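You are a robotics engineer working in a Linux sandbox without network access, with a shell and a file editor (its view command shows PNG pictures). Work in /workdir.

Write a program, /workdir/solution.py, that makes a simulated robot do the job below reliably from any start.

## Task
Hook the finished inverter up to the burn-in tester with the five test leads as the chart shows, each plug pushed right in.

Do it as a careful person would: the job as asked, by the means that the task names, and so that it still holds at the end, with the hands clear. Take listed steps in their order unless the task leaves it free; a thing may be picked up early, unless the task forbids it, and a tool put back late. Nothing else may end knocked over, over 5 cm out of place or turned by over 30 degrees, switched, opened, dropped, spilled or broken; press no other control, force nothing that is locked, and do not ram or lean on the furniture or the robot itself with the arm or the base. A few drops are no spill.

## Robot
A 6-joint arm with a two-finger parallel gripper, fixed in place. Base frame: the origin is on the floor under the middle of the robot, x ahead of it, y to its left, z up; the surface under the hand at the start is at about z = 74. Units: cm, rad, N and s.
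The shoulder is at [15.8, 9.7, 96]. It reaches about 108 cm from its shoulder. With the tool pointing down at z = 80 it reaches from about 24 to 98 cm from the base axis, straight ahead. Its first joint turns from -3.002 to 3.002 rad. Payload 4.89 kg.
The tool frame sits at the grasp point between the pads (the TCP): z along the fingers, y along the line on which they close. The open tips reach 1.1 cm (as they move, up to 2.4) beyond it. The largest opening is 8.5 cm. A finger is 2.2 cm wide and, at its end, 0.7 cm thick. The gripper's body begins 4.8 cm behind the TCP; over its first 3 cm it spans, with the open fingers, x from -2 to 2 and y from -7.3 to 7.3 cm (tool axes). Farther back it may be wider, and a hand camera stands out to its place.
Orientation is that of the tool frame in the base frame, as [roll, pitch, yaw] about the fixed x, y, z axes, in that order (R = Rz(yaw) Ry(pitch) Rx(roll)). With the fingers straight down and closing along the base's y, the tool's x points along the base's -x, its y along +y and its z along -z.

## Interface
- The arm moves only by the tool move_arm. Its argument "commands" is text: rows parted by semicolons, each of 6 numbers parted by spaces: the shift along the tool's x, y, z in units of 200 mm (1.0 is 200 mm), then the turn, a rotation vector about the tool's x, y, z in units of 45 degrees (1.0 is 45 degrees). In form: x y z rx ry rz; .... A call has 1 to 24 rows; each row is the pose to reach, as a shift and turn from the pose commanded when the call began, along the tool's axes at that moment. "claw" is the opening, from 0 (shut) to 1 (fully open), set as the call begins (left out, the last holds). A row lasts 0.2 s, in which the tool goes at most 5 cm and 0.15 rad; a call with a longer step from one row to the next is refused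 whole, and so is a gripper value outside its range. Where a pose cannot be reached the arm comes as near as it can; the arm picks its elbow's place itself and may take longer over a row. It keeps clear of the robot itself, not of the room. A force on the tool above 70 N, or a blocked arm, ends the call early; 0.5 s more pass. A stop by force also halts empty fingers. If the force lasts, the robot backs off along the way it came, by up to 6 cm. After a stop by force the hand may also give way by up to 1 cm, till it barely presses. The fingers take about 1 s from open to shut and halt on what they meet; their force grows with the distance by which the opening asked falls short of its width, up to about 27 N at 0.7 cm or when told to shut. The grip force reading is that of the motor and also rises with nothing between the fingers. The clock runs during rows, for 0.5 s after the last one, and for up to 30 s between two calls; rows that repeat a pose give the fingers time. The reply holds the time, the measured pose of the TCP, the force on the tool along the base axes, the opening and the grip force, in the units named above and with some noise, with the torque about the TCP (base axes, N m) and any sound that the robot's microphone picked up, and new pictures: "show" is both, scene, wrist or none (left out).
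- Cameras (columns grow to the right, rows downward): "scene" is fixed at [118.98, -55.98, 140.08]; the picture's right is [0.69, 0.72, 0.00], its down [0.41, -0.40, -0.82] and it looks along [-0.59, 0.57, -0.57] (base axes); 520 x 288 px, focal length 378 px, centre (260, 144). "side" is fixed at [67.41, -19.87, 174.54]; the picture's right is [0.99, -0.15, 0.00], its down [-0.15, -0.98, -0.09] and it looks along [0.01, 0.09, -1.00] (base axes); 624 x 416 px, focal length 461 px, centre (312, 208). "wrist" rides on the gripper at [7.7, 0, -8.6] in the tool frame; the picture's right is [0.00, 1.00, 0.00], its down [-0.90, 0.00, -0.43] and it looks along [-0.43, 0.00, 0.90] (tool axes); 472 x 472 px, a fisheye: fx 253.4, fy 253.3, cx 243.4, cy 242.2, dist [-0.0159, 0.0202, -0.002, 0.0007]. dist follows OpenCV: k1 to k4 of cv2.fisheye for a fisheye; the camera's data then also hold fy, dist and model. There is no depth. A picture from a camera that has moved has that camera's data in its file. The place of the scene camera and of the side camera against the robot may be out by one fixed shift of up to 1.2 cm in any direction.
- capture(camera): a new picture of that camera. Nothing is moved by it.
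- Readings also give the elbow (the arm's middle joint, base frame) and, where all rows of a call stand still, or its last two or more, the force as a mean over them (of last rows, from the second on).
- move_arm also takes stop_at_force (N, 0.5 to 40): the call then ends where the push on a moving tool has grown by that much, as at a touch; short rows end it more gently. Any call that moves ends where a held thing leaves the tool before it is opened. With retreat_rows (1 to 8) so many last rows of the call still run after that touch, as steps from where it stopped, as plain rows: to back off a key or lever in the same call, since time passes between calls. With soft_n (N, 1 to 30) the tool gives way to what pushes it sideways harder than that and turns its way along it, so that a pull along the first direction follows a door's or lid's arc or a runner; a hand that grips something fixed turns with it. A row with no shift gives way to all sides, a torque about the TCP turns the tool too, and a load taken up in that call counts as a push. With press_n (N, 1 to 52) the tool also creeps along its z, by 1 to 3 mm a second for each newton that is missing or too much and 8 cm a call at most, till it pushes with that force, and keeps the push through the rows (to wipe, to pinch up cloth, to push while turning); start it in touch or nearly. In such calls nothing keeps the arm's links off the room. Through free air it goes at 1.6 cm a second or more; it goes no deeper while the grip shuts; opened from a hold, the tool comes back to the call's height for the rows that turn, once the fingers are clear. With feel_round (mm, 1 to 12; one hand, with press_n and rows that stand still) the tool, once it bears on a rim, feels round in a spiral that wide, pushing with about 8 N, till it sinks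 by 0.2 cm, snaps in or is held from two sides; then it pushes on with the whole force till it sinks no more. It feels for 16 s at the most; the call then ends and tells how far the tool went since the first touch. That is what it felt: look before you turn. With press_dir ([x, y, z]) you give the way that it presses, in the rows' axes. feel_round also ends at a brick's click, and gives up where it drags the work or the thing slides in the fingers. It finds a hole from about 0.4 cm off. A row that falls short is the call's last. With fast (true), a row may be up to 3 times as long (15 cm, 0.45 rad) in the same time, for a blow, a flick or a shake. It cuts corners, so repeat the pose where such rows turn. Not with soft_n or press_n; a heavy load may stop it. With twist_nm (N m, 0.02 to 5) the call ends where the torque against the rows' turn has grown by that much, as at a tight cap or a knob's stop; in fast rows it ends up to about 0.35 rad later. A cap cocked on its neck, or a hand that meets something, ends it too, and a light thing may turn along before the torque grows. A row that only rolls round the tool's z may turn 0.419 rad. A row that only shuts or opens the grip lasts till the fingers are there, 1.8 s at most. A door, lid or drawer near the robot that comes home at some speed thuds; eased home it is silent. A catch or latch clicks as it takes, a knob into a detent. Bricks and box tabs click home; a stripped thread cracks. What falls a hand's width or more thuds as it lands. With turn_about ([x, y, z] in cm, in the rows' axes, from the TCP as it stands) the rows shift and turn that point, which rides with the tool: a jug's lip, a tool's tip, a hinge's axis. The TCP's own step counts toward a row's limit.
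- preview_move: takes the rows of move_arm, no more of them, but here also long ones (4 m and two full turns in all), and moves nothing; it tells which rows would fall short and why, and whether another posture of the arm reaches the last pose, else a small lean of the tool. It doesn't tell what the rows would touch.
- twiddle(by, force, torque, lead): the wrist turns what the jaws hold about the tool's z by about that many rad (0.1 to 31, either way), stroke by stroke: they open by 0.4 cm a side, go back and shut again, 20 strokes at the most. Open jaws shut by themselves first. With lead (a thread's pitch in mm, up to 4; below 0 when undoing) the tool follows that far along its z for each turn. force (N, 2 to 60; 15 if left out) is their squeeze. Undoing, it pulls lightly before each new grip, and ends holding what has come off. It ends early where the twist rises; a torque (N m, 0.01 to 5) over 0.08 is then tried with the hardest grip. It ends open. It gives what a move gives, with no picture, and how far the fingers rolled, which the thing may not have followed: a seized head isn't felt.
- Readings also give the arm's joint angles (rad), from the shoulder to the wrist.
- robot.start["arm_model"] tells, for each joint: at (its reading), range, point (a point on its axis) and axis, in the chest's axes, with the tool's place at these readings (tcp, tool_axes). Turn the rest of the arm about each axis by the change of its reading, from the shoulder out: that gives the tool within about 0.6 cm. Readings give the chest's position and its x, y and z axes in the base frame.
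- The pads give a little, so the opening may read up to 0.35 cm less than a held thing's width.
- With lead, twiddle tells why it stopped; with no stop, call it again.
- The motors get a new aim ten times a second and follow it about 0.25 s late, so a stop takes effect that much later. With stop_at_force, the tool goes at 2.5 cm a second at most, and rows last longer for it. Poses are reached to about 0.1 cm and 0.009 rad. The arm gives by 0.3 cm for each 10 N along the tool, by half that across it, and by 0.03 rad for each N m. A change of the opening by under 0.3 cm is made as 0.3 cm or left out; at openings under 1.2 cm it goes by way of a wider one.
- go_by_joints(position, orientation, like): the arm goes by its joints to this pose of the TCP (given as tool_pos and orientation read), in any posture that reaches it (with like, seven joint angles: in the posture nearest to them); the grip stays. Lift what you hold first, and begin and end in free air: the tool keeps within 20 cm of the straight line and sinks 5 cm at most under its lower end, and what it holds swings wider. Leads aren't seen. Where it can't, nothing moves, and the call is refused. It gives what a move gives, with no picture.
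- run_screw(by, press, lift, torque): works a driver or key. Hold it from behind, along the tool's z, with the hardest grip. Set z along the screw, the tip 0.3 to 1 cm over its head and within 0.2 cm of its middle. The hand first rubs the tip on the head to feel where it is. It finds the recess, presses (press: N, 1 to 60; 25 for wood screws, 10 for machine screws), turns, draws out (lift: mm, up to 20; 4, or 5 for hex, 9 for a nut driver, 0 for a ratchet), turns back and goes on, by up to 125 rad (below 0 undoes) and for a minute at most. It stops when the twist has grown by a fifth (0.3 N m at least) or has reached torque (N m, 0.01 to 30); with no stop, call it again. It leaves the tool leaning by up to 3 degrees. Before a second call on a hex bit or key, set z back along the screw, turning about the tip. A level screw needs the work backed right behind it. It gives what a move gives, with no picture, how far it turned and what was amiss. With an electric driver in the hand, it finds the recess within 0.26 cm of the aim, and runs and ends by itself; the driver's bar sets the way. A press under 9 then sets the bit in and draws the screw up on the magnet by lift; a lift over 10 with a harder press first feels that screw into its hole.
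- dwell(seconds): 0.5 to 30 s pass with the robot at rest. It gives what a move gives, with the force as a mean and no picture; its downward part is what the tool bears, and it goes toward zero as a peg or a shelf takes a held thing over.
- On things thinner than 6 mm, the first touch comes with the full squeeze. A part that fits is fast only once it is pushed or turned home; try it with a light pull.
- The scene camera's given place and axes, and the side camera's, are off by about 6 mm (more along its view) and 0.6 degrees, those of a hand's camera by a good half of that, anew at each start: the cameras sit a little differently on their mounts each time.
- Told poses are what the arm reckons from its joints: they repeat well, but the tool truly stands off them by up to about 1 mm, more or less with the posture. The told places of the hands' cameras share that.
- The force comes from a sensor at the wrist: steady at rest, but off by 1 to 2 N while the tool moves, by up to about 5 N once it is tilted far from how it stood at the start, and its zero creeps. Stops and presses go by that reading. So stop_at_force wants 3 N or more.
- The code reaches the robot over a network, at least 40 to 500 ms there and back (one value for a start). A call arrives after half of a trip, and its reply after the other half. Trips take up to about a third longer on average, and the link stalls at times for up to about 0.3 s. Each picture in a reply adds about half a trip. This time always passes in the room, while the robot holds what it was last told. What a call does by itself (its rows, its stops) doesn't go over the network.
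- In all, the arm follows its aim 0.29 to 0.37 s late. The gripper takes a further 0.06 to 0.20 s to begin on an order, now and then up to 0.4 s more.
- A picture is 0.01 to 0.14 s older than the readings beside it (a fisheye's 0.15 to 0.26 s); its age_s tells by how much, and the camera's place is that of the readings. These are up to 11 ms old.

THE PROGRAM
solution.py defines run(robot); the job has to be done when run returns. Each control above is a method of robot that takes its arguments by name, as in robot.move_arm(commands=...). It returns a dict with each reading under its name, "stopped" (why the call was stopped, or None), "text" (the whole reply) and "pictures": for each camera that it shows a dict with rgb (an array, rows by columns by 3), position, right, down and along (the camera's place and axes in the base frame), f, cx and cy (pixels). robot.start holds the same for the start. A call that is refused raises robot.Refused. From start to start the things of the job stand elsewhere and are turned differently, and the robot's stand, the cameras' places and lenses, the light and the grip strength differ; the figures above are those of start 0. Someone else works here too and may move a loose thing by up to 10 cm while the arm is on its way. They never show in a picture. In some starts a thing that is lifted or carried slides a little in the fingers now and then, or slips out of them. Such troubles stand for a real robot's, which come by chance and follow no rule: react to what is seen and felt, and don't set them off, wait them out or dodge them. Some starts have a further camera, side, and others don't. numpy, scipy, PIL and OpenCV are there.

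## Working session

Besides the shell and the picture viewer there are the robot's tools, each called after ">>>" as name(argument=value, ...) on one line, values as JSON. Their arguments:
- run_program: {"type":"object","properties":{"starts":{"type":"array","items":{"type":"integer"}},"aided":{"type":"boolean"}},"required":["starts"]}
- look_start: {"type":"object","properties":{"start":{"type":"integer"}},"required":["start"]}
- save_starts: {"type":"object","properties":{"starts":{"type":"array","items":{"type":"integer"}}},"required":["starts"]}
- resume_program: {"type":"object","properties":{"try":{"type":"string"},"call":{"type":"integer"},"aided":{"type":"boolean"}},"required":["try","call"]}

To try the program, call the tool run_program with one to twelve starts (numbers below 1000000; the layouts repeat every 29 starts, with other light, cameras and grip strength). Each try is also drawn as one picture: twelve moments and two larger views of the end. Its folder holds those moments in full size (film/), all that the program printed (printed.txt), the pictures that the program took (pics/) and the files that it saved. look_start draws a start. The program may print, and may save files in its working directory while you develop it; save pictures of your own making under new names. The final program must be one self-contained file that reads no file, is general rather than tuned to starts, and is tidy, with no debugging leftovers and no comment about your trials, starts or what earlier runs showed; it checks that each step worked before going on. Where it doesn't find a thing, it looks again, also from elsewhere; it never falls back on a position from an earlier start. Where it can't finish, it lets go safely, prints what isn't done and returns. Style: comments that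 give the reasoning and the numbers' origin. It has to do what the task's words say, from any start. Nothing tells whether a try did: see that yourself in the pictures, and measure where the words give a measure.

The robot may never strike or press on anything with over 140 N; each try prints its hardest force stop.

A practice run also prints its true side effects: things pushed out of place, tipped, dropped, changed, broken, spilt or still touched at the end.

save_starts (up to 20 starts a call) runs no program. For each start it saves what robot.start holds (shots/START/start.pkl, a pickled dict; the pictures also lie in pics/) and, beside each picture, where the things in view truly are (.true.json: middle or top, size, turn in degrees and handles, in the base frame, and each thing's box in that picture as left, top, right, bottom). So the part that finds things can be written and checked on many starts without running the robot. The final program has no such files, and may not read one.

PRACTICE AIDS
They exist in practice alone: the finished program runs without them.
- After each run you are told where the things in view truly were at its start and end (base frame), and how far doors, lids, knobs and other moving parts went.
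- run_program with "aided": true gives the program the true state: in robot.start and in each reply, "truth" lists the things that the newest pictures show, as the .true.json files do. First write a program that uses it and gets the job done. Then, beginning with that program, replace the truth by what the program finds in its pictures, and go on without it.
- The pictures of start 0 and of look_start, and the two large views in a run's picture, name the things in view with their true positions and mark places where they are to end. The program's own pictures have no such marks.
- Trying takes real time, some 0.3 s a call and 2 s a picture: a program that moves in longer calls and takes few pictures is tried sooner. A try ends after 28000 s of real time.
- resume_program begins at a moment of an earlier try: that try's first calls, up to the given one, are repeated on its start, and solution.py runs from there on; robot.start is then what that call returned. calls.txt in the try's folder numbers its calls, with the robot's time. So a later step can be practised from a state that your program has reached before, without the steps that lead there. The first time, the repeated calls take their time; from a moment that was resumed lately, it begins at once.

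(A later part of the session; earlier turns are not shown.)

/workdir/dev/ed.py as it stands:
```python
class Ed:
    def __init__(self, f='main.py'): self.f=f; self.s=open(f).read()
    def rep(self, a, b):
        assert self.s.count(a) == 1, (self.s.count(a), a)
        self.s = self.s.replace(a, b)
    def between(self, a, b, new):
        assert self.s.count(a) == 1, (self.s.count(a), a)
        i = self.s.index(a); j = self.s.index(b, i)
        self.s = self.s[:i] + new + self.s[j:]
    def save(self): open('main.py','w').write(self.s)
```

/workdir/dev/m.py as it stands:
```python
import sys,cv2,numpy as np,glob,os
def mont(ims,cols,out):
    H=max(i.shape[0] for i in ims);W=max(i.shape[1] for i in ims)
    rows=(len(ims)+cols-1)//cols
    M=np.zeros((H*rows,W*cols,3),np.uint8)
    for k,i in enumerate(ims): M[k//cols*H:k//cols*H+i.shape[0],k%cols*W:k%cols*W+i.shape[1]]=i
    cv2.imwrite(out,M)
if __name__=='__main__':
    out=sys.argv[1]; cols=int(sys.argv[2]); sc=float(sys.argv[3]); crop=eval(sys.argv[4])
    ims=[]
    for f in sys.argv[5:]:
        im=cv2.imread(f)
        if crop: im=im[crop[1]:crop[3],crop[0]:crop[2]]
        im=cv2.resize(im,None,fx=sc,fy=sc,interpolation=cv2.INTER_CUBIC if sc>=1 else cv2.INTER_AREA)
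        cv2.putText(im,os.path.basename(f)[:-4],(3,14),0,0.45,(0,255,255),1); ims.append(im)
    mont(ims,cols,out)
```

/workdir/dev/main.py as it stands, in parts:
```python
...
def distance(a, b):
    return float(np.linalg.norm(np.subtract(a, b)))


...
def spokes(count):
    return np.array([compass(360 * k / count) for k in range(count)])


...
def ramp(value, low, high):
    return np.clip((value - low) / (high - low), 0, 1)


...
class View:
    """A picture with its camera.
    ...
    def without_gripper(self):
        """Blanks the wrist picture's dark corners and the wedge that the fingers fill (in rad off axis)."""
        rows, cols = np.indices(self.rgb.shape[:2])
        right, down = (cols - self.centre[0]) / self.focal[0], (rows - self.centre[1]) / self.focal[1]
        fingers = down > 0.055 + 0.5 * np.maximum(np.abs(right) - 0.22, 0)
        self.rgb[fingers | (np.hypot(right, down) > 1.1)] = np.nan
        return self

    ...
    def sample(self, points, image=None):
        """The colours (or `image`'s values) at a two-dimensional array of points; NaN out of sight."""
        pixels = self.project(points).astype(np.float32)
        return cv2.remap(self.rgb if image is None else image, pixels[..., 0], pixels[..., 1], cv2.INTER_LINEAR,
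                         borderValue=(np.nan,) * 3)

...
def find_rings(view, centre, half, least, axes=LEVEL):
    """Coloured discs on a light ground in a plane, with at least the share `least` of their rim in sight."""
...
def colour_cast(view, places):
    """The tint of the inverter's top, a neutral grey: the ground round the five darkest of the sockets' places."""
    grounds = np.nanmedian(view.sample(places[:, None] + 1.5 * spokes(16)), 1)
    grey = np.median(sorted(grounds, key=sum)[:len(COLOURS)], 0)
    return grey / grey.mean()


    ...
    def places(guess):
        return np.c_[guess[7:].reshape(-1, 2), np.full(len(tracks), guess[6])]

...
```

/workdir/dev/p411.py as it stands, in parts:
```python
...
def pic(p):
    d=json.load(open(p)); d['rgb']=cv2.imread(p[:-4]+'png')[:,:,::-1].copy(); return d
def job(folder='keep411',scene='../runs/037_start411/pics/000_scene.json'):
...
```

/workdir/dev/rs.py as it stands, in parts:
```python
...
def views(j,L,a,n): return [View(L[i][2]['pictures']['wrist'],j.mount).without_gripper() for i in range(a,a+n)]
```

>>> run_program(starts=[660,463,621,708,668,749,686,608])

```text
start 660: the program ran to its end; ended at 64 s after 27 calls; force stops 0; side effects: none; picture: runs/062_start660/film.png
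truly, at the start (base frame, cm): red test lead middle [74.0, 0.3, 75.1]; red plug middle [53.5, 0.2, 76.9], turned 0.0 degrees; red plug middle [94.5, 0.2, 76.9], turned 180.0 degrees; black test lead middle [74.0, 3.0, 75.0]; black plug middle [50.9, 2.9, 76.9], turned 0.0 degrees; black plug middle [97.1, 2.9, 76.9], turned 180.0 degrees; brown test lead middle [74.0, 5.7, 75.1]; brown plug middle [53.5, 5.6, 76.9], turned 0.0 degrees; brown plug middle [94.5, 5.6, 76.9], turned 180.0 degrees; blue test lead middle [74.0, 8.4, 75.0]; blue plug middle [50.9, 8.3, 76.9], turned 0.0 degrees; blue plug middle [97.1, 8.3, 76.9], turned 180.0 degrees; green test lead middle [74.0, 11.1, 75.1]; green plug middle [53.5, 11.0, 76.9], turned 0.0 degrees; green plug middle [94.5, 11.0, 76.9], turned 180.0 degrees; finished inverter middle [60.5, 21.6, 76.6], turned 0.0 degrees
truly, at the end (base frame, cm): red test lead middle [74.0, 0.3, 75.1]; red plug middle [53.5, 0.2, 76.9], turned 0.0 degrees; red plug middle [94.5, 0.2, 76.9], turned 180.0 degrees; black test lead middle [74.0, 3.0, 75.0]; black plug middle [50.9, 2.9, 76.9], turned 0.0 degrees; black plug middle [97.1, 2.9, 76.9], turned 180.0 degrees; brown test lead middle [74.0, 5.7, 75.1]; brown plug middle [53.5, 5.6, 76.9], turned 0.0 degrees; brown plug middle [94.5, 5.6, 76.9], turned 180.0 degrees; blue test lead middle [74.0, 8.4, 75.0]; blue plug middle [50.9, 8.3, 76.9], turned 0.0 degrees; blue plug middle [97.1, 8.3, 76.9], turned 180.0 degrees; green test lead middle [74.0, 11.1, 75.1]; green plug middle [53.5, 11.0, 76.9], turned 0.0 degrees; green plug middle [94.5, 11.0, 76.9], turned 180.0 degrees
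Survey: the sockets were not found.
Survey: the sockets were not found.
Survey: the sockets were not found.
Survey: the sockets were not found.
Not done: red lead, brown lead, green lead, blue lead, black lead.

start 463: the program ran to its end; ended at 381 s after 168 calls; force stops 0; side effects: none; picture: runs/062_start463/film.png
truly, at the start (base frame, cm): red test lead middle [74.0, -4.7, 75.1]; red plug middle [53.5, -4.8, 76.9], turned 0.0 degrees; red plug middle [94.5, -4.8, 76.9], turned 180.0 degrees; black test lead middle [74.0, -1.9, 75.0]; black plug middle [50.9, -2.1, 76.9], turned 0.0 degrees; black plug middle [97.1, -2.1, 76.9], turned 180.0 degrees; brown test lead middle [74.0, 0.7, 75.1]; brown plug middle [53.5, 0.6, 76.9], turned 0.0 degrees; brown plug middle [94.5, 0.6, 76.9], turned 180.0 degrees; blue test lead middle [74.0, 3.5, 75.0]; blue plug middle [50.9, 3.3, 76.9], turned 0.0 degrees; blue plug middle [97.1, 3.3, 76.9], turned -180.0 degrees; green test lead middle [74.0, 6.1, 75.1]; green plug middle [53.5, 6.0, 76.9], turned 0.0 degrees; green plug middle [94.5, 6.0, 76.9], turned 180.0 degrees; door lever middle [13.9, 47.2, 102.1], turned to -0.0 degrees (shut 0.0, open 40.0)
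truly, at the end (base frame, cm): red test lead middle [65.9, 8.9, 77.5]; red plug middle [52.9, 13.6, 79.9], turned -70.0 degrees; red plug middle [79.5, 19.8, 79.9], turned -145.0 degrees; black test lead middle [72.8, 7.7, 77.5]; black plug middle [57.1, 13.6, 79.9], turned -57.0 degrees; black plug middle [84.8, 19.8, 79.9], turned -144.0 degrees; brown test lead middle [75.8, 6.0, 76.9]; brown plug middle [61.3, 13.6, 79.9], turned -69.0 degrees; brown plug middle [90.2, 13.6, 79.9], turned -107.0 degrees; blue test lead middle [72.5, 3.3, 76.8]; blue plug middle [65.5, 13.6, 79.9], turned -74.0 degrees; blue plug middle [84.8, 13.6, 79.9], turned -106.0 degrees; green test lead middle [74.3, 4.9, 76.4]; green plug middle [69.7, 13.6, 79.9], turned -74.0 degrees; green plug middle [79.5, 13.6, 79.9], turned -107.0 degrees; burn-in tester middle [87.5, 16.6, 76.6], turned 0.0 degrees
truly, parts that move: door lever turns from 0 (shut) to 40 (open) degrees: -0 at the start, -0 to -0 on the way, -0 at the end; light switch rocker turns from -7 (shut) to 7 (open) degrees: 7 at the start, 7 to 7 on the way, 7 at the end
All five leads are plugged in.

start 621: the program ran to its end; ended at 399 s after 170 calls; force stops 0; side effects: none; picture: runs/062_start621/film.png
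truly, at the start (base frame, cm): red test lead middle [74.0, -19.7, 75.1]; red plug middle [53.5, -19.8, 76.9], turned 0.0 degrees; red plug middle [94.5, -19.8, 76.9], turned 180.0 degrees; black test lead middle [74.0, -17.0, 75.0]; black plug middle [50.9, -17.1, 76.9], turned 0.0 degrees; black plug middle [97.1, -17.1, 76.9], turned 180.0 degrees; brown test lead middle [74.0, -14.3, 75.1]; brown plug middle [53.5, -14.4, 76.9], turned 0.0 degrees; brown plug middle [94.5, -14.4, 76.9], turned 180.0 degrees; blue test lead middle [74.0, -11.6, 75.0]; blue plug middle [50.9, -11.7, 76.9], turned 0.0 degrees; blue plug middle [97.1, -11.7, 76.9], turned 180.0 degrees; green test lead middle [74.0, -8.9, 75.1]; green plug middle [53.5, -9.0, 76.9], turned 0.0 degrees; green plug middle [94.5, -9.0, 76.9], turned 180.0 degrees; finished inverter middle [60.5, 1.6, 76.6], turned 0.0 degrees
truly, at the end (base frame, cm): red test lead middle [65.8, -6.1, 77.4]; red plug middle [52.9, -1.4, 79.9], turned -71.0 degrees; red plug middle [79.5, 4.8, 79.9], turned -145.0 degrees; black test lead middle [72.6, -7.6, 77.6]; black plug middle [57.1, -1.4, 79.9], turned -57.0 degrees; black plug middle [84.8, 4.8, 79.9], turned -141.0 degrees; brown test lead middle [75.8, -9.0, 76.9]; brown plug middle [61.3, -1.4, 79.9], turned -68.0 degrees; brown plug middle [90.2, -1.4, 79.9], turned -109.0 degrees; blue test lead middle [71.4, -11.0, 76.7]; blue plug middle [65.5, -1.4, 79.9], turned -73.0 degrees; blue plug middle [84.8, -1.4, 79.9], turned -108.0 degrees; green test lead middle [74.3, -10.0, 76.4]; green plug middle [69.7, -1.4, 79.9], turned -74.0 degrees; green plug middle [79.5, -1.4, 79.9], turned -107.0 degrees; burn-in tester middle [87.5, 1.6, 76.6], turned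 0.0 degrees
All five leads are plugged in.

start 708: the program ran to its end; ended at 436 s after 209 calls; force stops 0; side effects: none; picture: runs/062_start708/film.png
truly, at the start (base frame, cm): red test lead middle [74.0, -19.7, 75.1]; red plug middle [53.5, -19.8, 76.9], turned 0.0 degrees; red plug middle [94.5, -19.8, 76.9], turned 180.0 degrees; black test lead middle [74.0, -16.9, 75.0]; black plug middle [50.9, -17.1, 76.9], turned 0.0 degrees; black plug middle [97.1, -17.1, 76.9], turned 180.0 degrees; brown test lead middle [74.0, -14.3, 75.1]; brown plug middle [53.5, -14.4, 76.9], turned 0.0 degrees; brown plug middle [94.5, -14.4, 76.9], turned 180.0 degrees; blue test lead middle [74.0, -11.5, 75.0]; blue plug middle [50.9, -11.7, 76.9], turned 0.0 degrees; blue plug middle [97.1, -11.7, 76.9], turned -180.0 degrees; green test lead middle [74.0, -8.9, 75.1]; green plug middle [53.5, -9.0, 76.9], turned 0.0 degrees; green plug middle [94.5, -9.0, 76.9], turned 180.0 degrees; finished inverter middle [60.5, 1.6, 76.6], turned 0.0 degrees
truly, at the end (base frame, cm): red test lead middle [65.9, -6.1, 77.5]; red plug middle [52.9, -1.4, 79.9], turned -69.0 degrees; red plug middle [79.5, 4.8, 79.9], turned -145.0 degrees; black test lead middle [72.6, -7.4, 77.6]; black plug middle [57.1, -1.4, 79.9], turned -56.0 degrees; black plug middle [84.8, 4.8, 79.9], turned -144.0 degrees; brown test lead middle [75.9, -9.0, 76.9]; brown plug middle [61.3, -1.4, 79.9], turned -68.0 degrees; brown plug middle [90.2, -1.4, 79.9], turned -107.0 degrees; blue test lead middle [71.4, -11.0, 76.7]; blue plug middle [65.5, -1.4, 79.9], turned -72.0 degrees; blue plug middle [84.8, -1.4, 79.9], turned -110.0 degrees; green test lead middle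 [74.4, -10.1, 76.4]; green plug middle [69.7, -1.4, 79.9], turned -74.0 degrees; green plug middle [79.5, -1.4, 79.9], turned -103.0 degrees; burn-in tester middle [87.5, 1.6, 76.6], turned 0.0 degrees
The red lead's plug for the inverter: the arm was stopped on its way: stopped in row 1: the held thing left the tool; the commanded pose is now the measured one.
All five leads are plugged in.

start 668: the program ran to its end; ended at 368 s after 175 calls; force stops 0; side effects: none; picture: runs/062_start668/film.png
truly, at the start (base frame, cm): red test lead middle [69.0, -19.7, 75.1]; red plug middle [48.5, -19.8, 76.9], turned 0.0 degrees; red plug middle [89.5, -19.8, 76.9], turned 180.0 degrees; black test lead middle [69.0, -16.9, 75.0]; black plug middle [45.9, -17.1, 76.9], turned 0.0 degrees; black plug middle [92.1, -17.1, 76.9], turned 180.0 degrees; brown test lead middle [69.0, -14.3, 75.1]; brown plug middle [48.5, -14.4, 76.9], turned 0.0 degrees; brown plug middle [89.5, -14.4, 76.9], turned 180.0 degrees; blue test lead middle [69.0, -11.5, 75.0]; blue plug middle [45.9, -11.7, 76.9], turned 0.0 degrees; blue plug middle [92.1, -11.7, 76.9], turned -180.0 degrees; green test lead middle [69.0, -8.9, 75.1]; green plug middle [48.5, -9.0, 76.9], turned 0.0 degrees; green plug middle [89.5, -9.0, 76.9], turned 180.0 degrees; hook-up chart middle [69.0, 19.1, 87.3], turned 0.0 degrees
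truly, at the end (base frame, cm): red test lead middle [60.9, -6.1, 77.5]; red plug middle [47.9, -1.4, 79.9], turned -69.0 degrees; red plug middle [74.5, 4.8, 79.9], turned -145.0 degrees; black test lead middle [67.7, -7.3, 77.5]; black plug middle [52.1, -1.4, 79.9], turned -58.0 degrees; black plug middle [79.8, 4.8, 79.9], turned -143.0 degrees; brown test lead middle [70.6, -9.0, 76.9]; brown plug middle [56.3, -1.4, 79.9], turned -69.0 degrees; brown plug middle [85.2, -1.4, 79.9], turned -115.0 degrees; blue test lead middle [67.4, -11.7, 76.8]; blue plug middle [60.5, -1.4, 79.9], turned -74.0 degrees; blue plug middle [79.8, -1.4, 79.9], turned -108.0 degrees; green test lead middle [69.3, -10.0, 76.4]; green plug middle [64.7, -1.4, 79.9], turned -75.0 degrees; green plug middle [74.5, -1.4, 79.9], turned -107.0 degrees; burn-in tester middle [82.5, 1.6, 76.6], turned 0.0 degrees
All five leads are plugged in.

start 749: the program ran to its end; ended at 387 s after 166 calls; force stops 0; side effects: none; picture: runs/062_start749/film.png
truly, at the start (base frame, cm): red test lead middle [74.0, -4.7, 75.1]; red plug middle [53.5, -4.8, 76.9], turned 0.0 degrees; red plug middle [94.5, -4.8, 76.9], turned 180.0 degrees; black test lead middle [74.0, -1.9, 75.0]; black plug middle [50.9, -2.1, 76.9], turned 0.0 degrees; black plug middle [97.1, -2.1, 76.9], turned 180.0 degrees; brown test lead middle [74.0, 0.7, 75.1]; brown plug middle [53.5, 0.6, 76.9], turned 0.0 degrees; brown plug middle [94.5, 0.6, 76.9], turned 180.0 degrees; blue test lead middle [74.0, 3.5, 75.0]; blue plug middle [50.9, 3.3, 76.9], turned 0.0 degrees; blue plug middle [97.1, 3.3, 76.9], turned -180.0 degrees; green test lead middle [74.0, 6.1, 75.1]; green plug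 middle [53.5, 6.0, 76.9], turned 0.0 degrees; green plug middle [94.5, 6.0, 76.9], turned 180.0 degrees
truly, at the end (base frame, cm): red test lead middle [65.8, 8.9, 77.5]; red plug middle [52.9, 13.6, 79.9], turned -71.0 degrees; red plug middle [79.5, 19.8, 79.9], turned -145.0 degrees; black test lead middle [72.6, 7.5, 77.6]; black plug middle [57.1, 13.6, 79.9], turned -57.0 degrees; black plug middle [84.8, 19.8, 79.9], turned -142.0 degrees; brown test lead middle [75.8, 6.0, 77.0]; brown plug middle [61.3, 13.6, 79.9], turned -69.0 degrees; brown plug middle [90.2, 13.6, 79.9], turned -107.0 degrees; blue test lead middle [71.5, 4.0, 76.7]; blue plug middle [65.5, 13.6, 79.9], turned -73.0 degrees; blue plug middle [84.8, 13.6, 79.9], turned -105.0 degrees; green test lead middle [74.3, 4.9, 76.4]; green plug middle [69.7, 13.6, 79.9], turned -74.0 degrees; green plug middle [79.5, 13.6, 79.9], turned -107.0 degrees; burn-in tester middle [87.5, 16.6, 76.6], turned 0.0 degrees
All five leads are plugged in.

start 686: the program ran to its end; ended at 330 s after 165 calls; force stops 0; side effects: none; picture: runs/062_start686/film.png
truly, at the start (base frame, cm): red test lead middle [74.0, -9.7, 75.1]; red plug middle [53.5, -9.8, 76.9], turned 0.0 degrees; red plug middle [94.5, -9.8, 76.9], turned 180.0 degrees; black test lead middle [74.0, -7.0, 75.0]; black plug middle [50.9, -7.1, 76.9], turned 0.0 degrees; black plug middle [97.1, -7.1, 76.9], turned 180.0 degrees; brown test lead middle [74.0, -4.3, 75.1]; brown plug middle [53.5, -4.4, 76.9], turned 0.0 degrees; brown plug middle [94.5, -4.4, 76.9], turned 180.0 degrees; blue test lead middle [74.0, -1.6, 75.0]; blue plug middle [50.9, -1.7, 76.9], turned 0.0 degrees; blue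 plug middle [97.1, -1.7, 76.9], turned 180.0 degrees; green test lead middle [74.0, 1.1, 75.1]; green plug middle [53.5, 1.0, 76.9], turned 0.0 degrees; green plug middle [94.5, 1.0, 76.9], turned 180.0 degrees; finished inverter middle [60.5, 11.6, 76.6], turned 0.0 degrees
truly, at the end (base frame, cm): red test lead middle [65.8, 3.9, 77.5]; red plug middle [52.9, 8.6, 79.9], turned -72.0 degrees; red plug middle [79.5, 14.8, 79.9], turned -145.0 degrees; black test lead middle [72.6, 2.5, 77.6]; black plug middle [57.1, 8.6, 79.9], turned -56.0 degrees; black plug middle [84.8, 14.8, 79.9], turned -142.0 degrees; brown test lead middle [75.6, 0.9, 76.9]; brown plug middle [61.3, 8.6, 79.9], turned -68.0 degrees; brown plug middle [90.2, 8.6, 79.9], turned -115.0 degrees; blue test lead middle [71.4, -1.0, 76.7]; blue plug middle [65.5, 8.6, 79.9], turned -73.0 degrees; blue plug middle [84.8, 8.6, 79.9], turned -106.0 degrees; green test lead middle [74.4, 0.0, 76.4]; green plug middle [69.7, 8.6, 80.0], turned -74.0 degrees; green plug middle [79.5, 8.6, 79.9], turned -107.0 degrees; burn-in tester middle [87.5, 11.6, 76.6], turned 0.0 degrees
All five leads are plugged in.

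start 608: the program ran to its end; ended at 376 s after 173 calls; force stops 0; side effects: none; picture: runs/062_start608/film.png
truly, at the start (base frame, cm): red test lead middle [74.0, -4.7, 75.1]; red plug middle [53.5, -4.8, 76.9], turned 0.0 degrees; red plug middle [94.5, -4.8, 76.9], turned 180.0 degrees; black test lead middle [74.0, -1.9, 75.0]; black plug middle [50.9, -2.1, 76.9], turned 0.0 degrees; black plug middle [97.1, -2.1, 76.9], turned 180.0 degrees; brown test lead middle [74.0, 0.7, 75.1]; brown plug middle [53.5, 0.6, 76.9], turned 0.0 degrees; brown plug middle [94.5, 0.6, 76.9], turned 180.0 degrees; blue test lead middle [74.0, 3.5, 75.0]; blue plug middle [50.9, 3.3, 76.9], turned 0.0 degrees; blue plug middle [97.1, 3.3, 76.9], turned -180.0 degrees; green test lead middle [74.0, 6.1, 75.1]; green plug middle [53.5, 6.0, 76.9], turned 0.0 degrees; green plug middle [94.5, 6.0, 76.9], turned 180.0 degrees; finished inverter middle [60.5, 16.6, 76.6], turned 0.0 degrees
truly, at the end (base frame, cm): red test lead middle [65.9, 8.9, 77.5]; red plug middle [52.9, 13.6, 79.9], turned -69.0 degrees; red plug middle [79.5, 19.8, 79.9], turned -145.0 degrees; black test lead middle [73.0, 7.8, 77.6]; black plug middle [57.1, 13.6, 79.9], turned -57.0 degrees; black plug middle [84.8, 19.8, 79.9], turned -143.0 degrees; brown test lead middle [75.7, 5.8, 77.1]; brown plug middle [61.3, 13.6, 79.9], turned -69.0 degrees; brown plug middle [90.2, 13.6, 79.9], turned -107.0 degrees; blue test lead middle [72.1, 3.6, 76.7]; blue plug middle [65.5, 13.6, 79.9], turned -73.0 degrees; blue plug middle [84.8, 13.6, 79.9], turned -106.0 degrees; green test lead middle [74.3, 4.9, 76.4]; green plug middle [69.7, 13.6, 79.9], turned -74.0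 degrees; green plug middle [79.5, 13.6, 79.9], turned -106.0 degrees; burn-in tester middle [87.5, 16.6, 76.6], turned 0.0 degrees
All five leads are plugged in.
```

```bash
cd /workdir/dev; P=../runs/062_start660/pics; ls $P | grep png | tr '\n' ' '; W=$(ls $P/*wrist.png | sed -n 1,4p); python m.py ../view/a.png 3 1.0 "None" $W $P/000_scene.png $P/000_side.png; cat $P/000_wrist.json | head -c 700
```

```text
000_scene.png 000_side.png 000_wrist.png 001_scene.png 003_wrist.png 005_wrist.png 006_wrist.png 008_wrist.png 009_scene.png 010_side.png 012_wrist.png 014_wrist.png 015_wrist.png 017_wrist.png 018_scene.png 019_side.png 021_wrist.png 023_wrist.png 024_wrist.png 026_wrist.png 027_scene.png 028_side.png 030_wrist.png 032_wrist.png 033_wrist.png 035_wrist.png {"position": [51.13, 16.9, 115.78], "right": [0.0019, 1.0, 0.0013], "down": [0.9028, -0.0022, 0.4299], "along": [0.4299, 0.0004, -0.9028], "f": 253.4, "cx": 243.4, "cy": 242.2, "fy": 253.3, "dist": [-0.0159, 0.0202, -0.002, 0.0007], "model": "fisheye", "age_s": 0.189}
```

View /workdir/view/a.png

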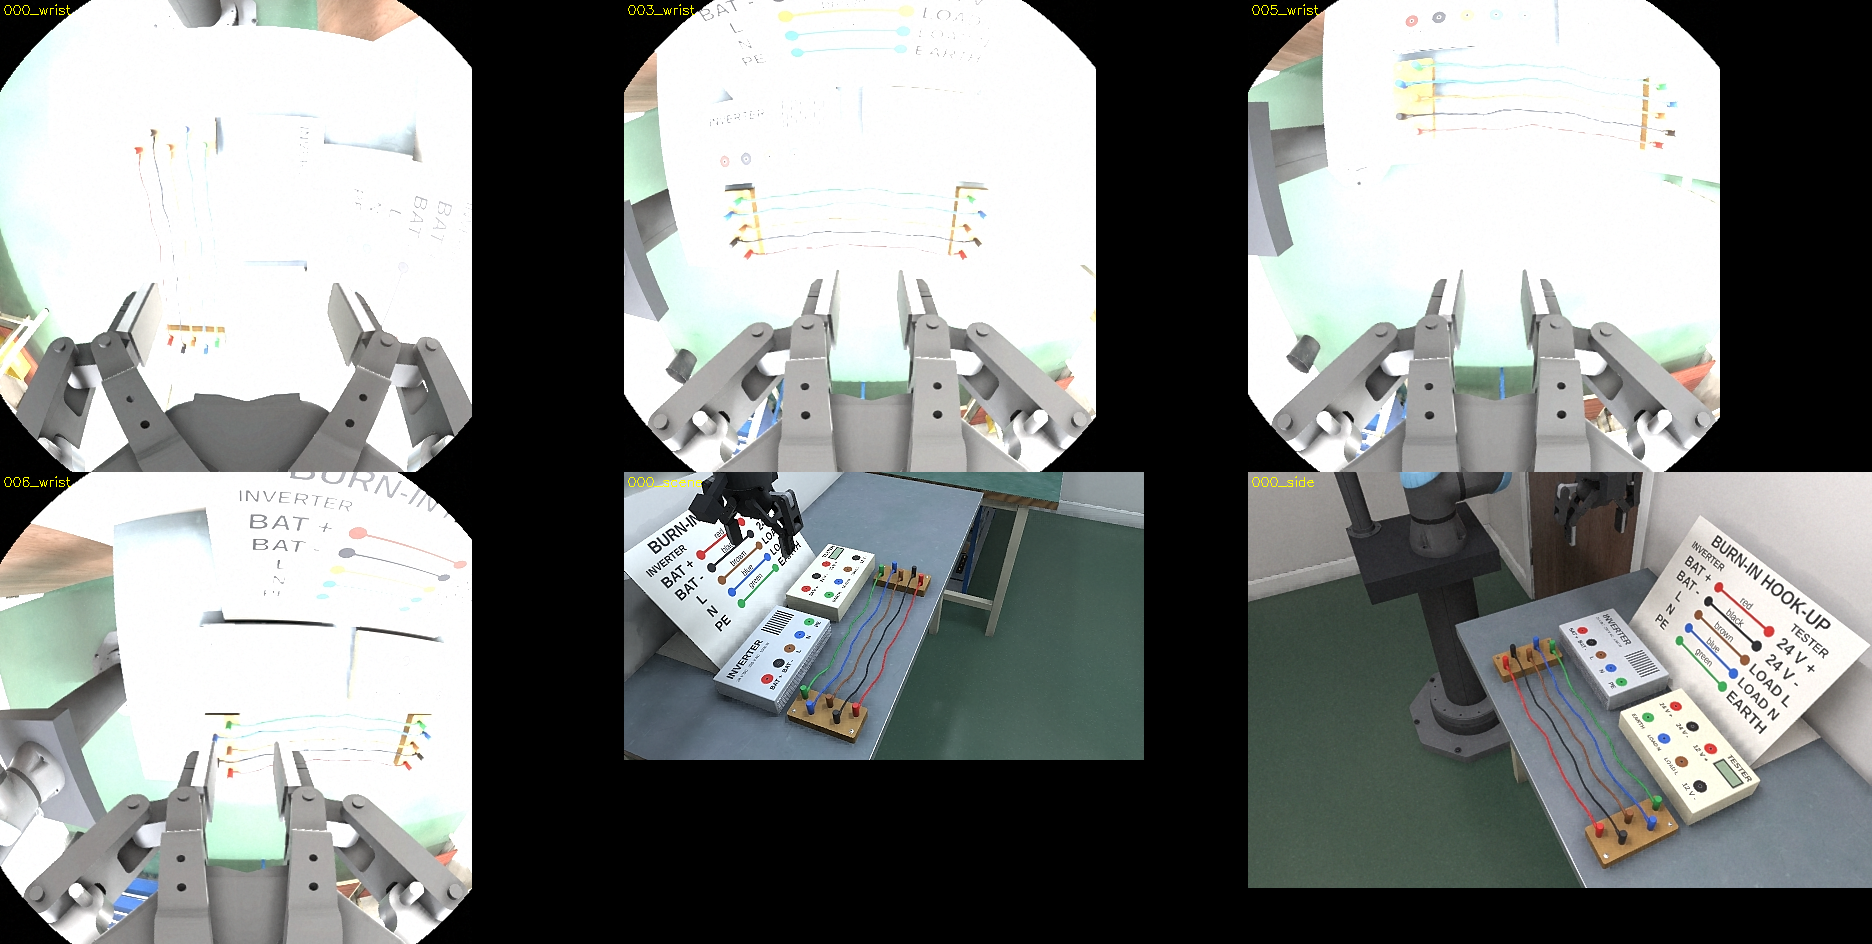

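```bash
cd /workdir/dev; md5sum ../solution.py main.py main_v10.py; for G in "[0.4,0.4,0.4]" "[1.3,1.3,1.3]" "[1.6,1.6,1.6]" "[2,2,2]" "[1,0.85,0.7]" "[0.7,0.85,1]" "[0.8,1,0.8]" "[1,0.8,1]"; do echo "== $G"; OMP_NUM_THREADS=1 python -W ignore wb4.py "$G" 053_start452 053_start456 053_start459 053_start462 2>&1 | tail -4 | cut -c1-150; done
```

```text
be754790daaa9ac4071376600d5828e2  ../solution.py
be754790daaa9ac4071376600d5828e2  main.py
be754790daaa9ac4071376600d5828e2  main_v10.py
== [0.4,0.4,0.4]
452 cast [0.94 0.99 1.06] brown 23 rack 0.78 0.64 0.67 0.77 0.90 stands 0.96 0.71 0.99 0.99 1.66
456 cast [1.01 1.   0.99] brown 24 rack 0.72 0.74 0.61 0.69 0.92 stands 0.98 0.90 0.99 1.00 1.69
459 cast [0.97 0.99 1.04] brown 22 rack 0.70 0.74 0.66 0.72 0.88 stands 0.99 0.84 1.00 0.99 1.74
462 cast [1.05 0.99 0.96] brown 23 rack 0.79 0.72 0.64 0.68 0.88 stands 0.99 0.78 1.00 1.00 1.81
== [1.3,1.3,1.3]
452 cast [1. 1. 1.] brown 23 rack 0.78 0.58 0.69 0.76 0.90 stands 0.96 0.37 1.00 0.96 1.67
../runs/053_start456 FAIL Setback('the pictures of the sockets do not agree')
459 cast [1. 1. 1.] brown 22 rack 0.73 0.69 0.67 0.73 0.89 stands 0.99 0.72 0.99 0.98 1.98
462 cast [1. 1. 1.] brown 21 rack 0.83 0.67 0.61 0.67 0.90 stands 0.96 0.84 0.99 0.98 1.54
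== [1.6,1.6,1.6]
../runs/053_start452 FAIL Setback('the pictures of the sockets do not agree')
../runs/053_start456 FAIL Setback('the sockets were not found')
../runs/053_start459 only ['black', 'green', 'red', 'blue']
../runs/053_start462 only ['black', 'green', 'red', 'blue']
== [2,2,2]
../runs/053_start452 FAIL Setback('the sockets were not found')
../runs/053_start456 FAIL Setback('the sockets were not found')
../runs/053_start459 FAIL Setback('the sockets were not found')
../runs/053_start462 FAIL Setback('the sockets were not found')
== [1,0.85,0.7]
452 cast [1.12 1.   0.88] brown 23 rack 0.79 0.63 0.66 0.77 0.92 stands 0.96 0.74 0.99 0.99 1.82
456 cast [1.18 1.   0.82] brown 24 rack 0.72 0.72 0.61 0.68 0.92 stands 0.99 0.88 0.99 1.00 1.80
459 cast [1.14 0.99 0.86] brown 22 rack 0.72 0.74 0.65 0.72 0.89 stands 0.99 0.84 1.00 0.99 1.93
462 cast [1.23 0.98 0.79] brown 23 rack 0.78 0.73 0.63 0.68 0.90 stands 0.97 0.83 1.00 0.99 1.96
== [0.7,0.85,1]
452 cast [0.77 0.99 1.24] brown 23 rack 0.78 0.63 0.67 0.79 0.92 stands 0.96 0.74 0.99 0.99 1.82
456 cast [0.83 1.   1.16] brown 24 rack 0.72 0.72 0.62 0.68 0.93 stands 0.98 0.83 0.99 1.00 1.81
459 cast [0.79 0.99 1.22] brown 22 rack 0.72 0.74 0.66 0.72 0.89 stands 0.99 0.85 1.00 0.99 1.95
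462 cast [0.87 0.99 1.14] brown 23 rack 0.76 0.71 0.64 0.69 0.90 stands 0.97 0.81 1.00 1.00 1.98
== [0.8,1,0.8]
452 cast [0.87 1.15 0.98] brown 23 rack 0.78 0.65 0.66 0.78 0.92 stands 0.97 0.72 0.99 0.99 1.82
456 cast [0.93 1.16 0.91] brown 24 rack 0.72 0.74 0.62 0.70 0.93 stands 0.99 0.89 0.99 1.00 1.82
459 cast [0.89 1.15 0.96] brown 22 rack 0.70 0.74 0.66 0.72 0.89 stands 0.99 0.85 1.00 1.00 1.95
462 cast [0.97 1.14 0.89] brown 23 rack 0.78 0.73 0.63 0.68 0.90 stands 0.98 0.84 1.00 0.99 1.98
== [1,0.8,1]
452 cast [1.01 0.85 1.14] brown 23 rack 0.79 0.62 0.66 0.78 0.92 stands 0.96 0.68 0.99 0.99 1.83
456 cast [1.08 0.86 1.06] brown 24 rack 0.72 0.72 0.61 0.67 0.93 stands 0.99 0.89 0.99 1.00 1.81
459 cast [1.03 0.85 1.12] brown 22 rack 0.71 0.75 0.65 0.72 0.89 stands 0.99 0.88 1.00 0.99 1.96
462 cast [1.13 0.84 1.03] brown 23 rack 0.76 0.72 0.64 0.68 0.89 stands 0.97 0.80 1.00 0.99 1.97
```

```bash
cd /workdir/dev && cat > wb5.py <<'EOF'
from p411 import *
from m import mont
ims=[]
for s,g in((456,1.3),(452,1.6),(462,1.6)):
    F=f'../runs/053_start{s}/pics'; j=job(F,F+'/001_scene.json')
    ns=sorted(int(p.split('/')[-1][:3]) for p in glob.glob(F+'/*wrist.json'))
    P=np.concatenate([b.places for b in j.boxes])
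    for k,n in enumerate(ns[1:9]):
        p=pic(f'{F}/{n:03d}_wrist.json'); out=[]
        for gg in (1,g):
            q=dict(p,rgb=np.clip(p['rgb']*float(gg),0,255).astype(np.uint8)); v=View(q,j.mount).without_gripper()
            R=find_rings(v,j.centre,36,0.85); out.append(sum(any(distance(r.place,x)<1 for r in R) for x in P))
        print(s,n,out,end=' | ')
        if k in(0,4,7): ims.append(q['rgb'][:290,:,::-1])
    print()
mont(ims,3,'../view/a.png')
EOF
python -W ignore wb5.py
```

```text
456 3 [12, 10] | 456 4 [12, 11] | 456 6 [2, 2] | 456 7 [8, 8] | 456 8 [10, 7] | 456 10 [5, 5] | 456 11 [7, 7] | 456 13 [7, 7] | 
452 3 [12, 9] | 452 5 [12, 12] | 452 6 [3, 3] | 452 7 [8, 8] | 452 9 [8, 8] | 452 10 [5, 5] | 452 11 [7, 7] | 452 13 [7, 7] | 
462 3 [12, 12] | 462 5 [12, 12] | 462 6 [3, 3] | 462 7 [8, 8] | 462 9 [8, 8] | 462 10 [5, 5] | 462 11 [7, 7] | 462 13 [7, 7] | 
```

View /workdir/view/a.png

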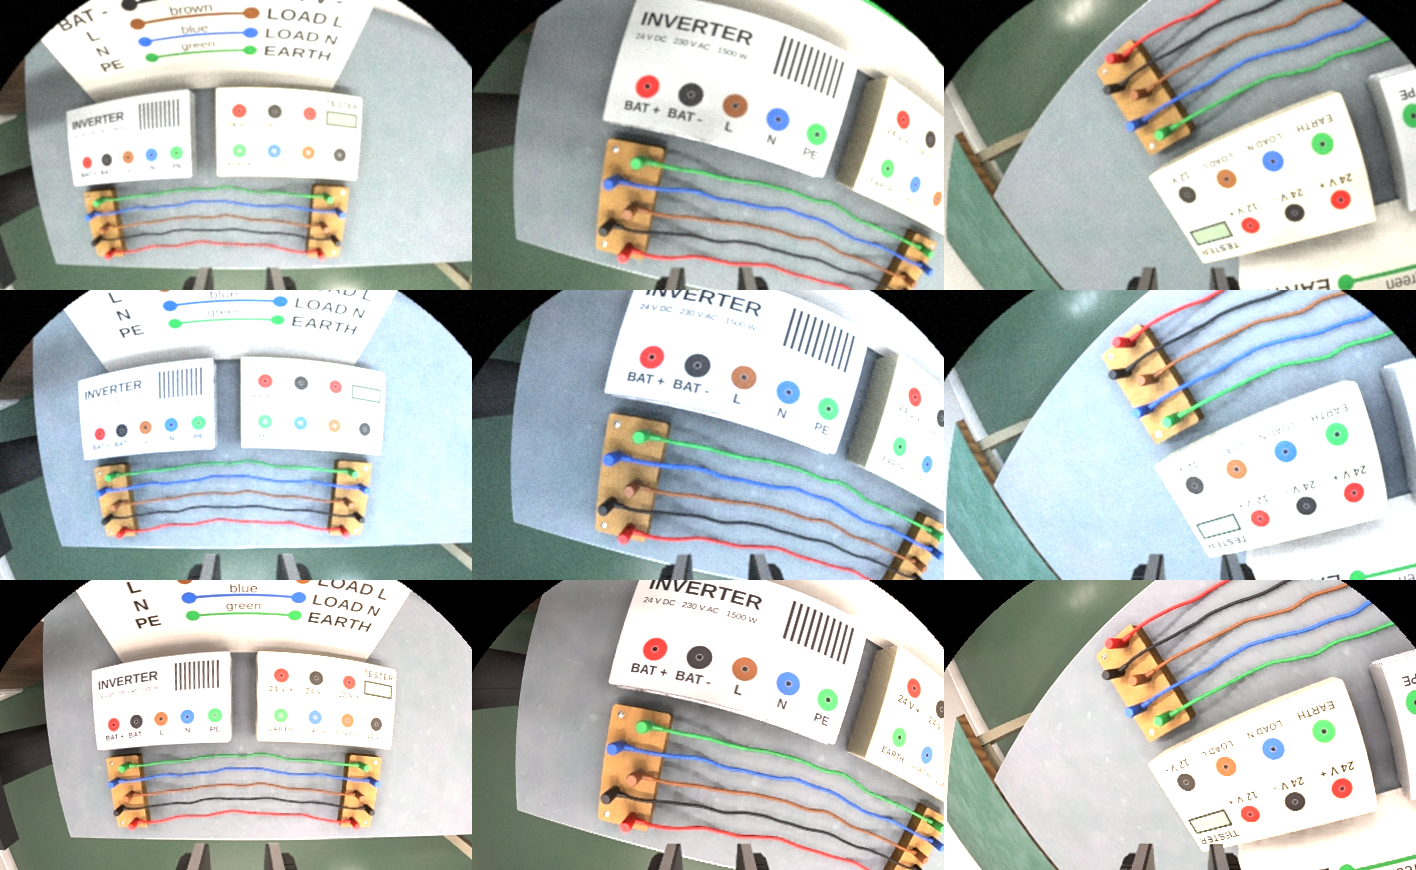

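```bash
cd /workdir/dev && python - <<'EOF'
from ed import Ed
e=Ed()
e.rep('''        self.mount = mount

    def without_gripper''','''        self.mount, self.cast = mount, cast

    def correct(self, mount, cast):
        self.rgb *= self.cast / cast
        self.mount, self.cast = mount, cast

    def without_gripper''')
e.rep('''                    self.cast *= colour_cast(view, places)
''','')
e.between('def colour_cast(view, places):','def follow_rings','')
e.rep('''def calibrate(views, centre):
    """Finds the sockets and corrects the views' mount, whose told value is too rough for a 0.4 cm hole.
''','''def darkest(colours, share):
    """The median of that share of the colours, from the dark end, where no channel is overexposed."""
    colours = sorted((rgb for rgb in colours if np.isfinite(rgb).all()), key=sum)
    return np.median(colours[:math.ceil(share * len(colours))], 0)


def calibrate(views, centre):
    """Finds the sockets and corrects the views' cast and mount, whose told value is too rough for a 0.4 cm hole.
''')
e.rep('''        for view in views:
            view.mount = mount
''','''        # The darker of the two panels is the inverter's, a neutral grey.
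        grey = darkest([rgb for view in views for rgb in np.median(view.sample(places[:, None] + 1.5 * spokes(16)), 1)],
                       0.3)
        for view in views:
            view.correct(mount, view.cast * grey / grey.mean())
''')
e.rep('''        grey = darkest([rgb for view in views for rgb in np.median(view.sample(places[:, None] + 1.5 * spokes(16)), 1)],
                       0.3)
''','''        panels = places[:, None] + 1.5 * spokes(16)
        grey = darkest([rgb for view in views for rgb in np.median(view.sample(panels), 1)], 0.3)
''')
e.rep('''colours = [np.median([ring.rgb for ring in track.values()], 0) for track in tracks]''','''colours = [darkest([ring.rgb for ring in track.values()], 0.6) for track in tracks]''')
e.rep('''        self.mount = chart_view.mount = views[0].mount
''','''        self.mount, self.cast = views[0].mount, views[0].cast
        chart_view.correct(self.mount, self.cast)
''')
e.rep('''    light = np.log(view.sample(points).min(-1) + 8)
''','''    grey = view.sample(points).min(-1)
    light = np.log(grey + 8) + 0.25 * ramp(grey, 235, 250)      # what shows as white is lighter still
''')
e.save()
EOF
awk 'length>120' main.py
for G in "[1.3,1.3,1.3]" "[1.6,1.6,1.6]" "[2,2,2]" "[1,0.85,0.7]" "[0.7,0.85,1]" "[1.1,1,1.3]"; do echo "== $G"; OMP_NUM_THREADS=1 python -W ignore wb4.py "$G" 053_start452 053_start456 053_start459 053_start462 2>&1 | tail -4 | cut -c1-150; done; echo; OMP_NUM_THREADS=1 python wb4.py "[1,1,1]" 044 051 053 062 2>&1 | cut -c1-110
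```

```text
== [1.3,1.3,1.3]
452 cast [1. 1. 1.] brown 22 rack 0.79 0.67 0.72 0.75 0.90 stands 0.95 0.46 0.98 0.96 1.68
456 cast [1. 1. 1.] brown 23 rack 0.69 0.75 0.60 0.65 0.91 stands 0.98 0.76 0.98 0.90 1.49
459 cast [0.97 1.   1.03] brown 22 rack 0.72 0.55 0.66 0.73 0.90 stands 0.97 0.64 0.99 0.97 2.01
462 cast [1. 1. 1.] brown 21 rack 0.80 0.71 0.58 0.68 0.90 stands 0.97 0.87 0.96 0.98 1.54
== [1.6,1.6,1.6]
../runs/053_start452 only ['blue', 'red', 'green', 'black']
../runs/053_start456 FAIL Setback('only 3 sockets were seen')
../runs/053_start459 only ['blue', 'red', 'green', 'black']
../runs/053_start462 only ['blue', 'red', 'green', 'black']
== [2,2,2]
../runs/053_start452 FAIL Setback('the pictures of the sockets do not agree')
../runs/053_start456 FAIL Setback('the sockets were not found')
../runs/053_start459 FAIL Setback('the pictures of the sockets do not agree')
../runs/053_start462 only ['black', 'red']
== [1,0.85,0.7]
452 cast [1.14 1.02 0.84] brown 22 rack 0.80 0.35 0.69 0.78 0.91 stands 0.93 0.37 0.99 0.98 1.83
456 cast [1.23 1.01 0.77] brown 21 rack 0.70 0.70 0.64 0.76 0.91 stands 0.98 0.72 0.97 1.00 1.84
459 cast [1.15 1.01 0.85] brown 22 rack 0.73 0.58 0.65 0.73 0.89 stands 0.98 0.64 0.99 0.99 1.94
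462 cast [1.24 0.99 0.77] brown 23 rack 0.76 0.58 0.62 0.69 0.89 stands 0.99 0.66 1.00 0.99 1.99
== [0.7,0.85,1]
452 cast [0.79 1.01 1.19] brown 22 rack 0.79 0.35 0.69 0.78 0.90 stands 0.94 0.36 0.98 0.98 1.83
456 cast [0.87 1.02 1.11] brown 22 rack 0.71 0.72 0.63 0.76 0.91 stands 0.99 0.70 0.98 1.00 1.83
459 cast [0.79 1.   1.21] brown 22 rack 0.73 0.60 0.66 0.72 0.90 stands 0.97 0.67 0.99 0.99 1.94
462 cast [0.88 1.   1.12] brown 22 rack 0.73 0.65 0.63 0.69 0.89 stands 1.00 0.72 0.99 1.00 2.00
== [1.1,1,1.3]
../runs/053_start452 only ['red', 'blue', 'black', 'green']
../runs/053_start456 FAIL Setback('the pictures of the sockets do not agree')
459 cast [0.93 0.88 1.18] brown 22 rack 0.73 0.60 0.66 0.73 0.90 stands 0.97 0.69 0.99 0.97 1.99
462 cast [1.03 0.89 1.08] brown 23 rack 0.76 0.60 0.63 0.69 0.90 stands 0.99 0.67 1.00 0.99 1.96

multiprocessing.pool.RemoteTraceback: 
"""
Traceback (most recent call last):
  File "/workdir/dev/wb4.py", line 27, in one
    views=[V(n) for n in ((216,217,218,219,220,222) if d.endswith('463') else ns[-6:])]
           ~^^^
  File "/workdir/dev/wb4.py", line 15, in V
    def V(n): return View(pic(f'{F}/{n:03d}_wrist.json'),j.mount,j.cast).without_gripper()
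                          ~~~^^^^^^^^^^^^^^^^^^^^^^^^^^^
  File "/workdir/dev/wb4.py", line 7, in pic
    d=_pic(p); d['rgb']=np.clip(d['rgb']*G,0,255).astype(np.uint8); return d
  File "/workdir/dev/p411.py", line 6, in pic
    d=json.load(open(p)); d['rgb']=cv2.imread(p[:-4]+'png')[:,:,::-1].copy(); return d
                ~~~~^^^
FileNotFoundError: [Errno 2] No such file or directory: '../runs/062_start463/pics/216_wrist.json'
"""

The above exception was the direct cause of the following exception:

Traceback (most recent call last):
  File "/workdir/dev/wb4.py", line 37, in <module>
    with Pool(2) as P: print('\n'.join(P.map(one,ds)))
                                       ~~~~~^^^^^^^^
FileNotFoundError: [Errno 2] No such file or directory: '../runs/062_start463/pics/216_wrist.json'
```

```bash
cd /workdir/dev && cp main_v10.py main.py && python - <<'EOF'
from ed import Ed
e=Ed()
e.rep('''    light = np.log(view.sample(points).min(-1) + 8)
''','''    grey = view.sample(points).min(-1)
    light = np.log(grey + 8) + 0.25 * ramp(grey, 235, 250)      # what shows as white is lighter still
''')
e.save()
EOF
sed -i "s/d.endswith('463')/d.endswith('053_start463')/" wb4.py
for G in "[1.3,1.3,1.3]"; do echo "== $G"; OMP_NUM_THREADS=1 python -W ignore wb4.py "$G" 053 2>&1 | cut -c1-120; done; echo == 1; OMP_NUM_THREADS=1 python wb4.py "[1,1,1]" 053 062 2>&1 | cut -c1-110; cp main.py main_v11.py; cp main_v10.py main.py; echo "== v10 1.3"; OMP_NUM_THREADS=1 python -W ignore wb4.py "[1.3,1.3,1.3]" 053 2>&1 | grep -E "FAIL|only"
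```

```text
== [1.3,1.3,1.3]
452 cast [1. 1. 1.] brown 23 rack 0.78 0.58 0.69 0.75 0.90 stands 0.96 0.37 1.00 0.96 1.67
453 cast [1. 1. 1.] brown 22 rack 0.75 0.76 0.58 0.69 0.88 stands 0.97 0.90 0.99 0.90 1.59
454 cast [1. 1. 1.] brown 22 rack 0.82 0.76 0.64 0.74 0.89 stands 0.97 0.85 1.00 0.98 2.04
455 cast [1. 1. 1.] brown 24 rack 0.76 0.69 0.68 0.71 0.89 stands 0.97 0.89 1.00 0.91 1.61
456 cast [1. 1. 1.] brown 24 rack 0.73 0.73 0.61 0.64 0.92 stands 0.97 0.88 0.99 0.96 1.49
457 cast [1. 1. 1.] brown 22 rack 0.72 0.67 0.63 0.68 0.89 stands 0.96 0.89 0.98 0.95 1.84
458 cast [1. 1. 1.] brown 20 rack 0.75 0.63 0.61 0.69 0.87 stands 0.99 0.77 1.00 0.97 1.87
459 cast [1. 1. 1.] brown 22 rack 0.73 0.69 0.67 0.74 0.89 stands 0.99 0.72 0.99 0.98 1.98
460 cast [1. 1. 1.] brown 22 rack 0.70 0.71 0.64 0.67 0.93 stands 0.97 0.72 0.85 0.91 1.43
461 cast [1. 1. 1.] brown 22 rack 0.74 0.71 0.61 0.67 0.94 stands 0.99 0.94 0.98 0.94 1.69
462 cast [1. 1. 1.] brown 21 rack 0.82 0.67 0.62 0.67 0.90 stands 0.96 0.84 0.99 0.98 1.54
463 cast [1. 1. 1.] brown 14 rack 0.76 0.25 0.65 0.68 0.89 stands 0.96 0.19 0.98 0.94 1.53
== 1
452 cast [0.94 0.99 1.06] brown 23 rack 0.79 0.65 0.67 0.78 0.92 stands 0.97 0.71 0.99 0.99 1.84
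453 cast [1. 1. 1.] brown 22 rack 0.73 0.76 0.58 0.69 0.89 stands 0.99 0.90 0.99 1.00 1.91
454 cast [1.   0.99 1.01] brown 23 rack 0.80 0.77 0.63 0.73 0.88 stands 0.98 0.88 1.00 1.00 1.98
455 cast [0.99 1.01 1.01] brown 23 rack 0.77 0.69 0.68 0.70 0.90 stands 0.98 0.90 1.00 1.00 2.07
456 cast [1.01 1.   0.99] brown 24 rack 0.71 0.73 0.62 0.68 0.93 stands 0.98 0.87 0.99 1.00 1.83
457 cast [1.   0.99 1.01] brown 23 rack 0.71 0.68 0.64 0.70 0.87 stands 0.98 0.92 0.99 1.00 2.00
458 cast [1.   0.98 1.01] brown 22 rack 0.74 0.67 0.62 0.71 0.87 stands 0.99 0.82 1.00 1.00 1.85
459 cast [0.97 0.99 1.04] brown 22 rack 0.71 0.74 0.65 0.72 0.90 stands 0.99 0.85 1.00 0.99 1.97
460 cast [1. 1. 1.] brown 22 rack 0.78 0.70 0.65 0.72 0.92 stands 0.99 0.71 1.00 0.99 1.92
461 cast [1.02 1.   0.99] brown 22 rack 0.71 0.70 0.62 0.69 0.93 stands 0.99 0.94 1.00 0.99 1.89
462 cast [1.05 0.99 0.96] brown 23 rack 0.78 0.72 0.63 0.69 0.90 stands 0.98 0.81 1.00 0.99 1.98
463 cast [0.96 0.95 1.09] brown 21 rack 0.75 0.68 0.65 0.69 0.91 stands 0.98 0.74 0.99 0.99 1.91
463 cast [0.96 0.95 1.09] brown 21 rack 0.77 0.69 0.67 0.77 0.89 stands 0.95 0.78 1.00 0.99 1.90
608 cast [0.92 1.01 1.08] brown 22 rack 0.73 0.73 0.64 0.70 0.88 stands 0.99 0.87 1.00 1.00 1.98
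621 cast [1.01 1.   0.99] brown 24 rack 0.72 0.63 0.67 0.69 0.91 stands 0.98 0.76 1.00 0.97 1.77
../runs/062_start660 FAIL Setback('the sockets were not found')
668 cast [1.02 1.   0.98] brown 23 rack 0.72 0.68 0.65 0.69 0.91 stands 0.98 0.91 0.95 1.00 1.71
686 cast [1.05 0.99 0.96] brown 24 rack 0.72 0.72 0.67 0.71 0.91 stands 0.99 0.85 1.00 1.00 2.00
708 cast [1.04 1.   0.96] brown 23 rack 0.72 0.60 0.63 0.74 0.86 stands 0.97 0.87 0.99 0.99 2.04
749 cast [1.08 0.98 0.94] brown 25 rack 0.71 0.50 0.61 0.70 0.88 stands 0.95 0.69 1.00 1.00 1.89
== v10 1.3
../runs/053_start456 FAIL Setback('the pictures of the sockets do not agree')
```

```bash
cd /workdir/dev && cp main_v11.py main.py && (cat main.py; printf '\n\nSighting.stands_in = lambda self, socket: False\n') > ../solution.py
```

```text
(no output)
```

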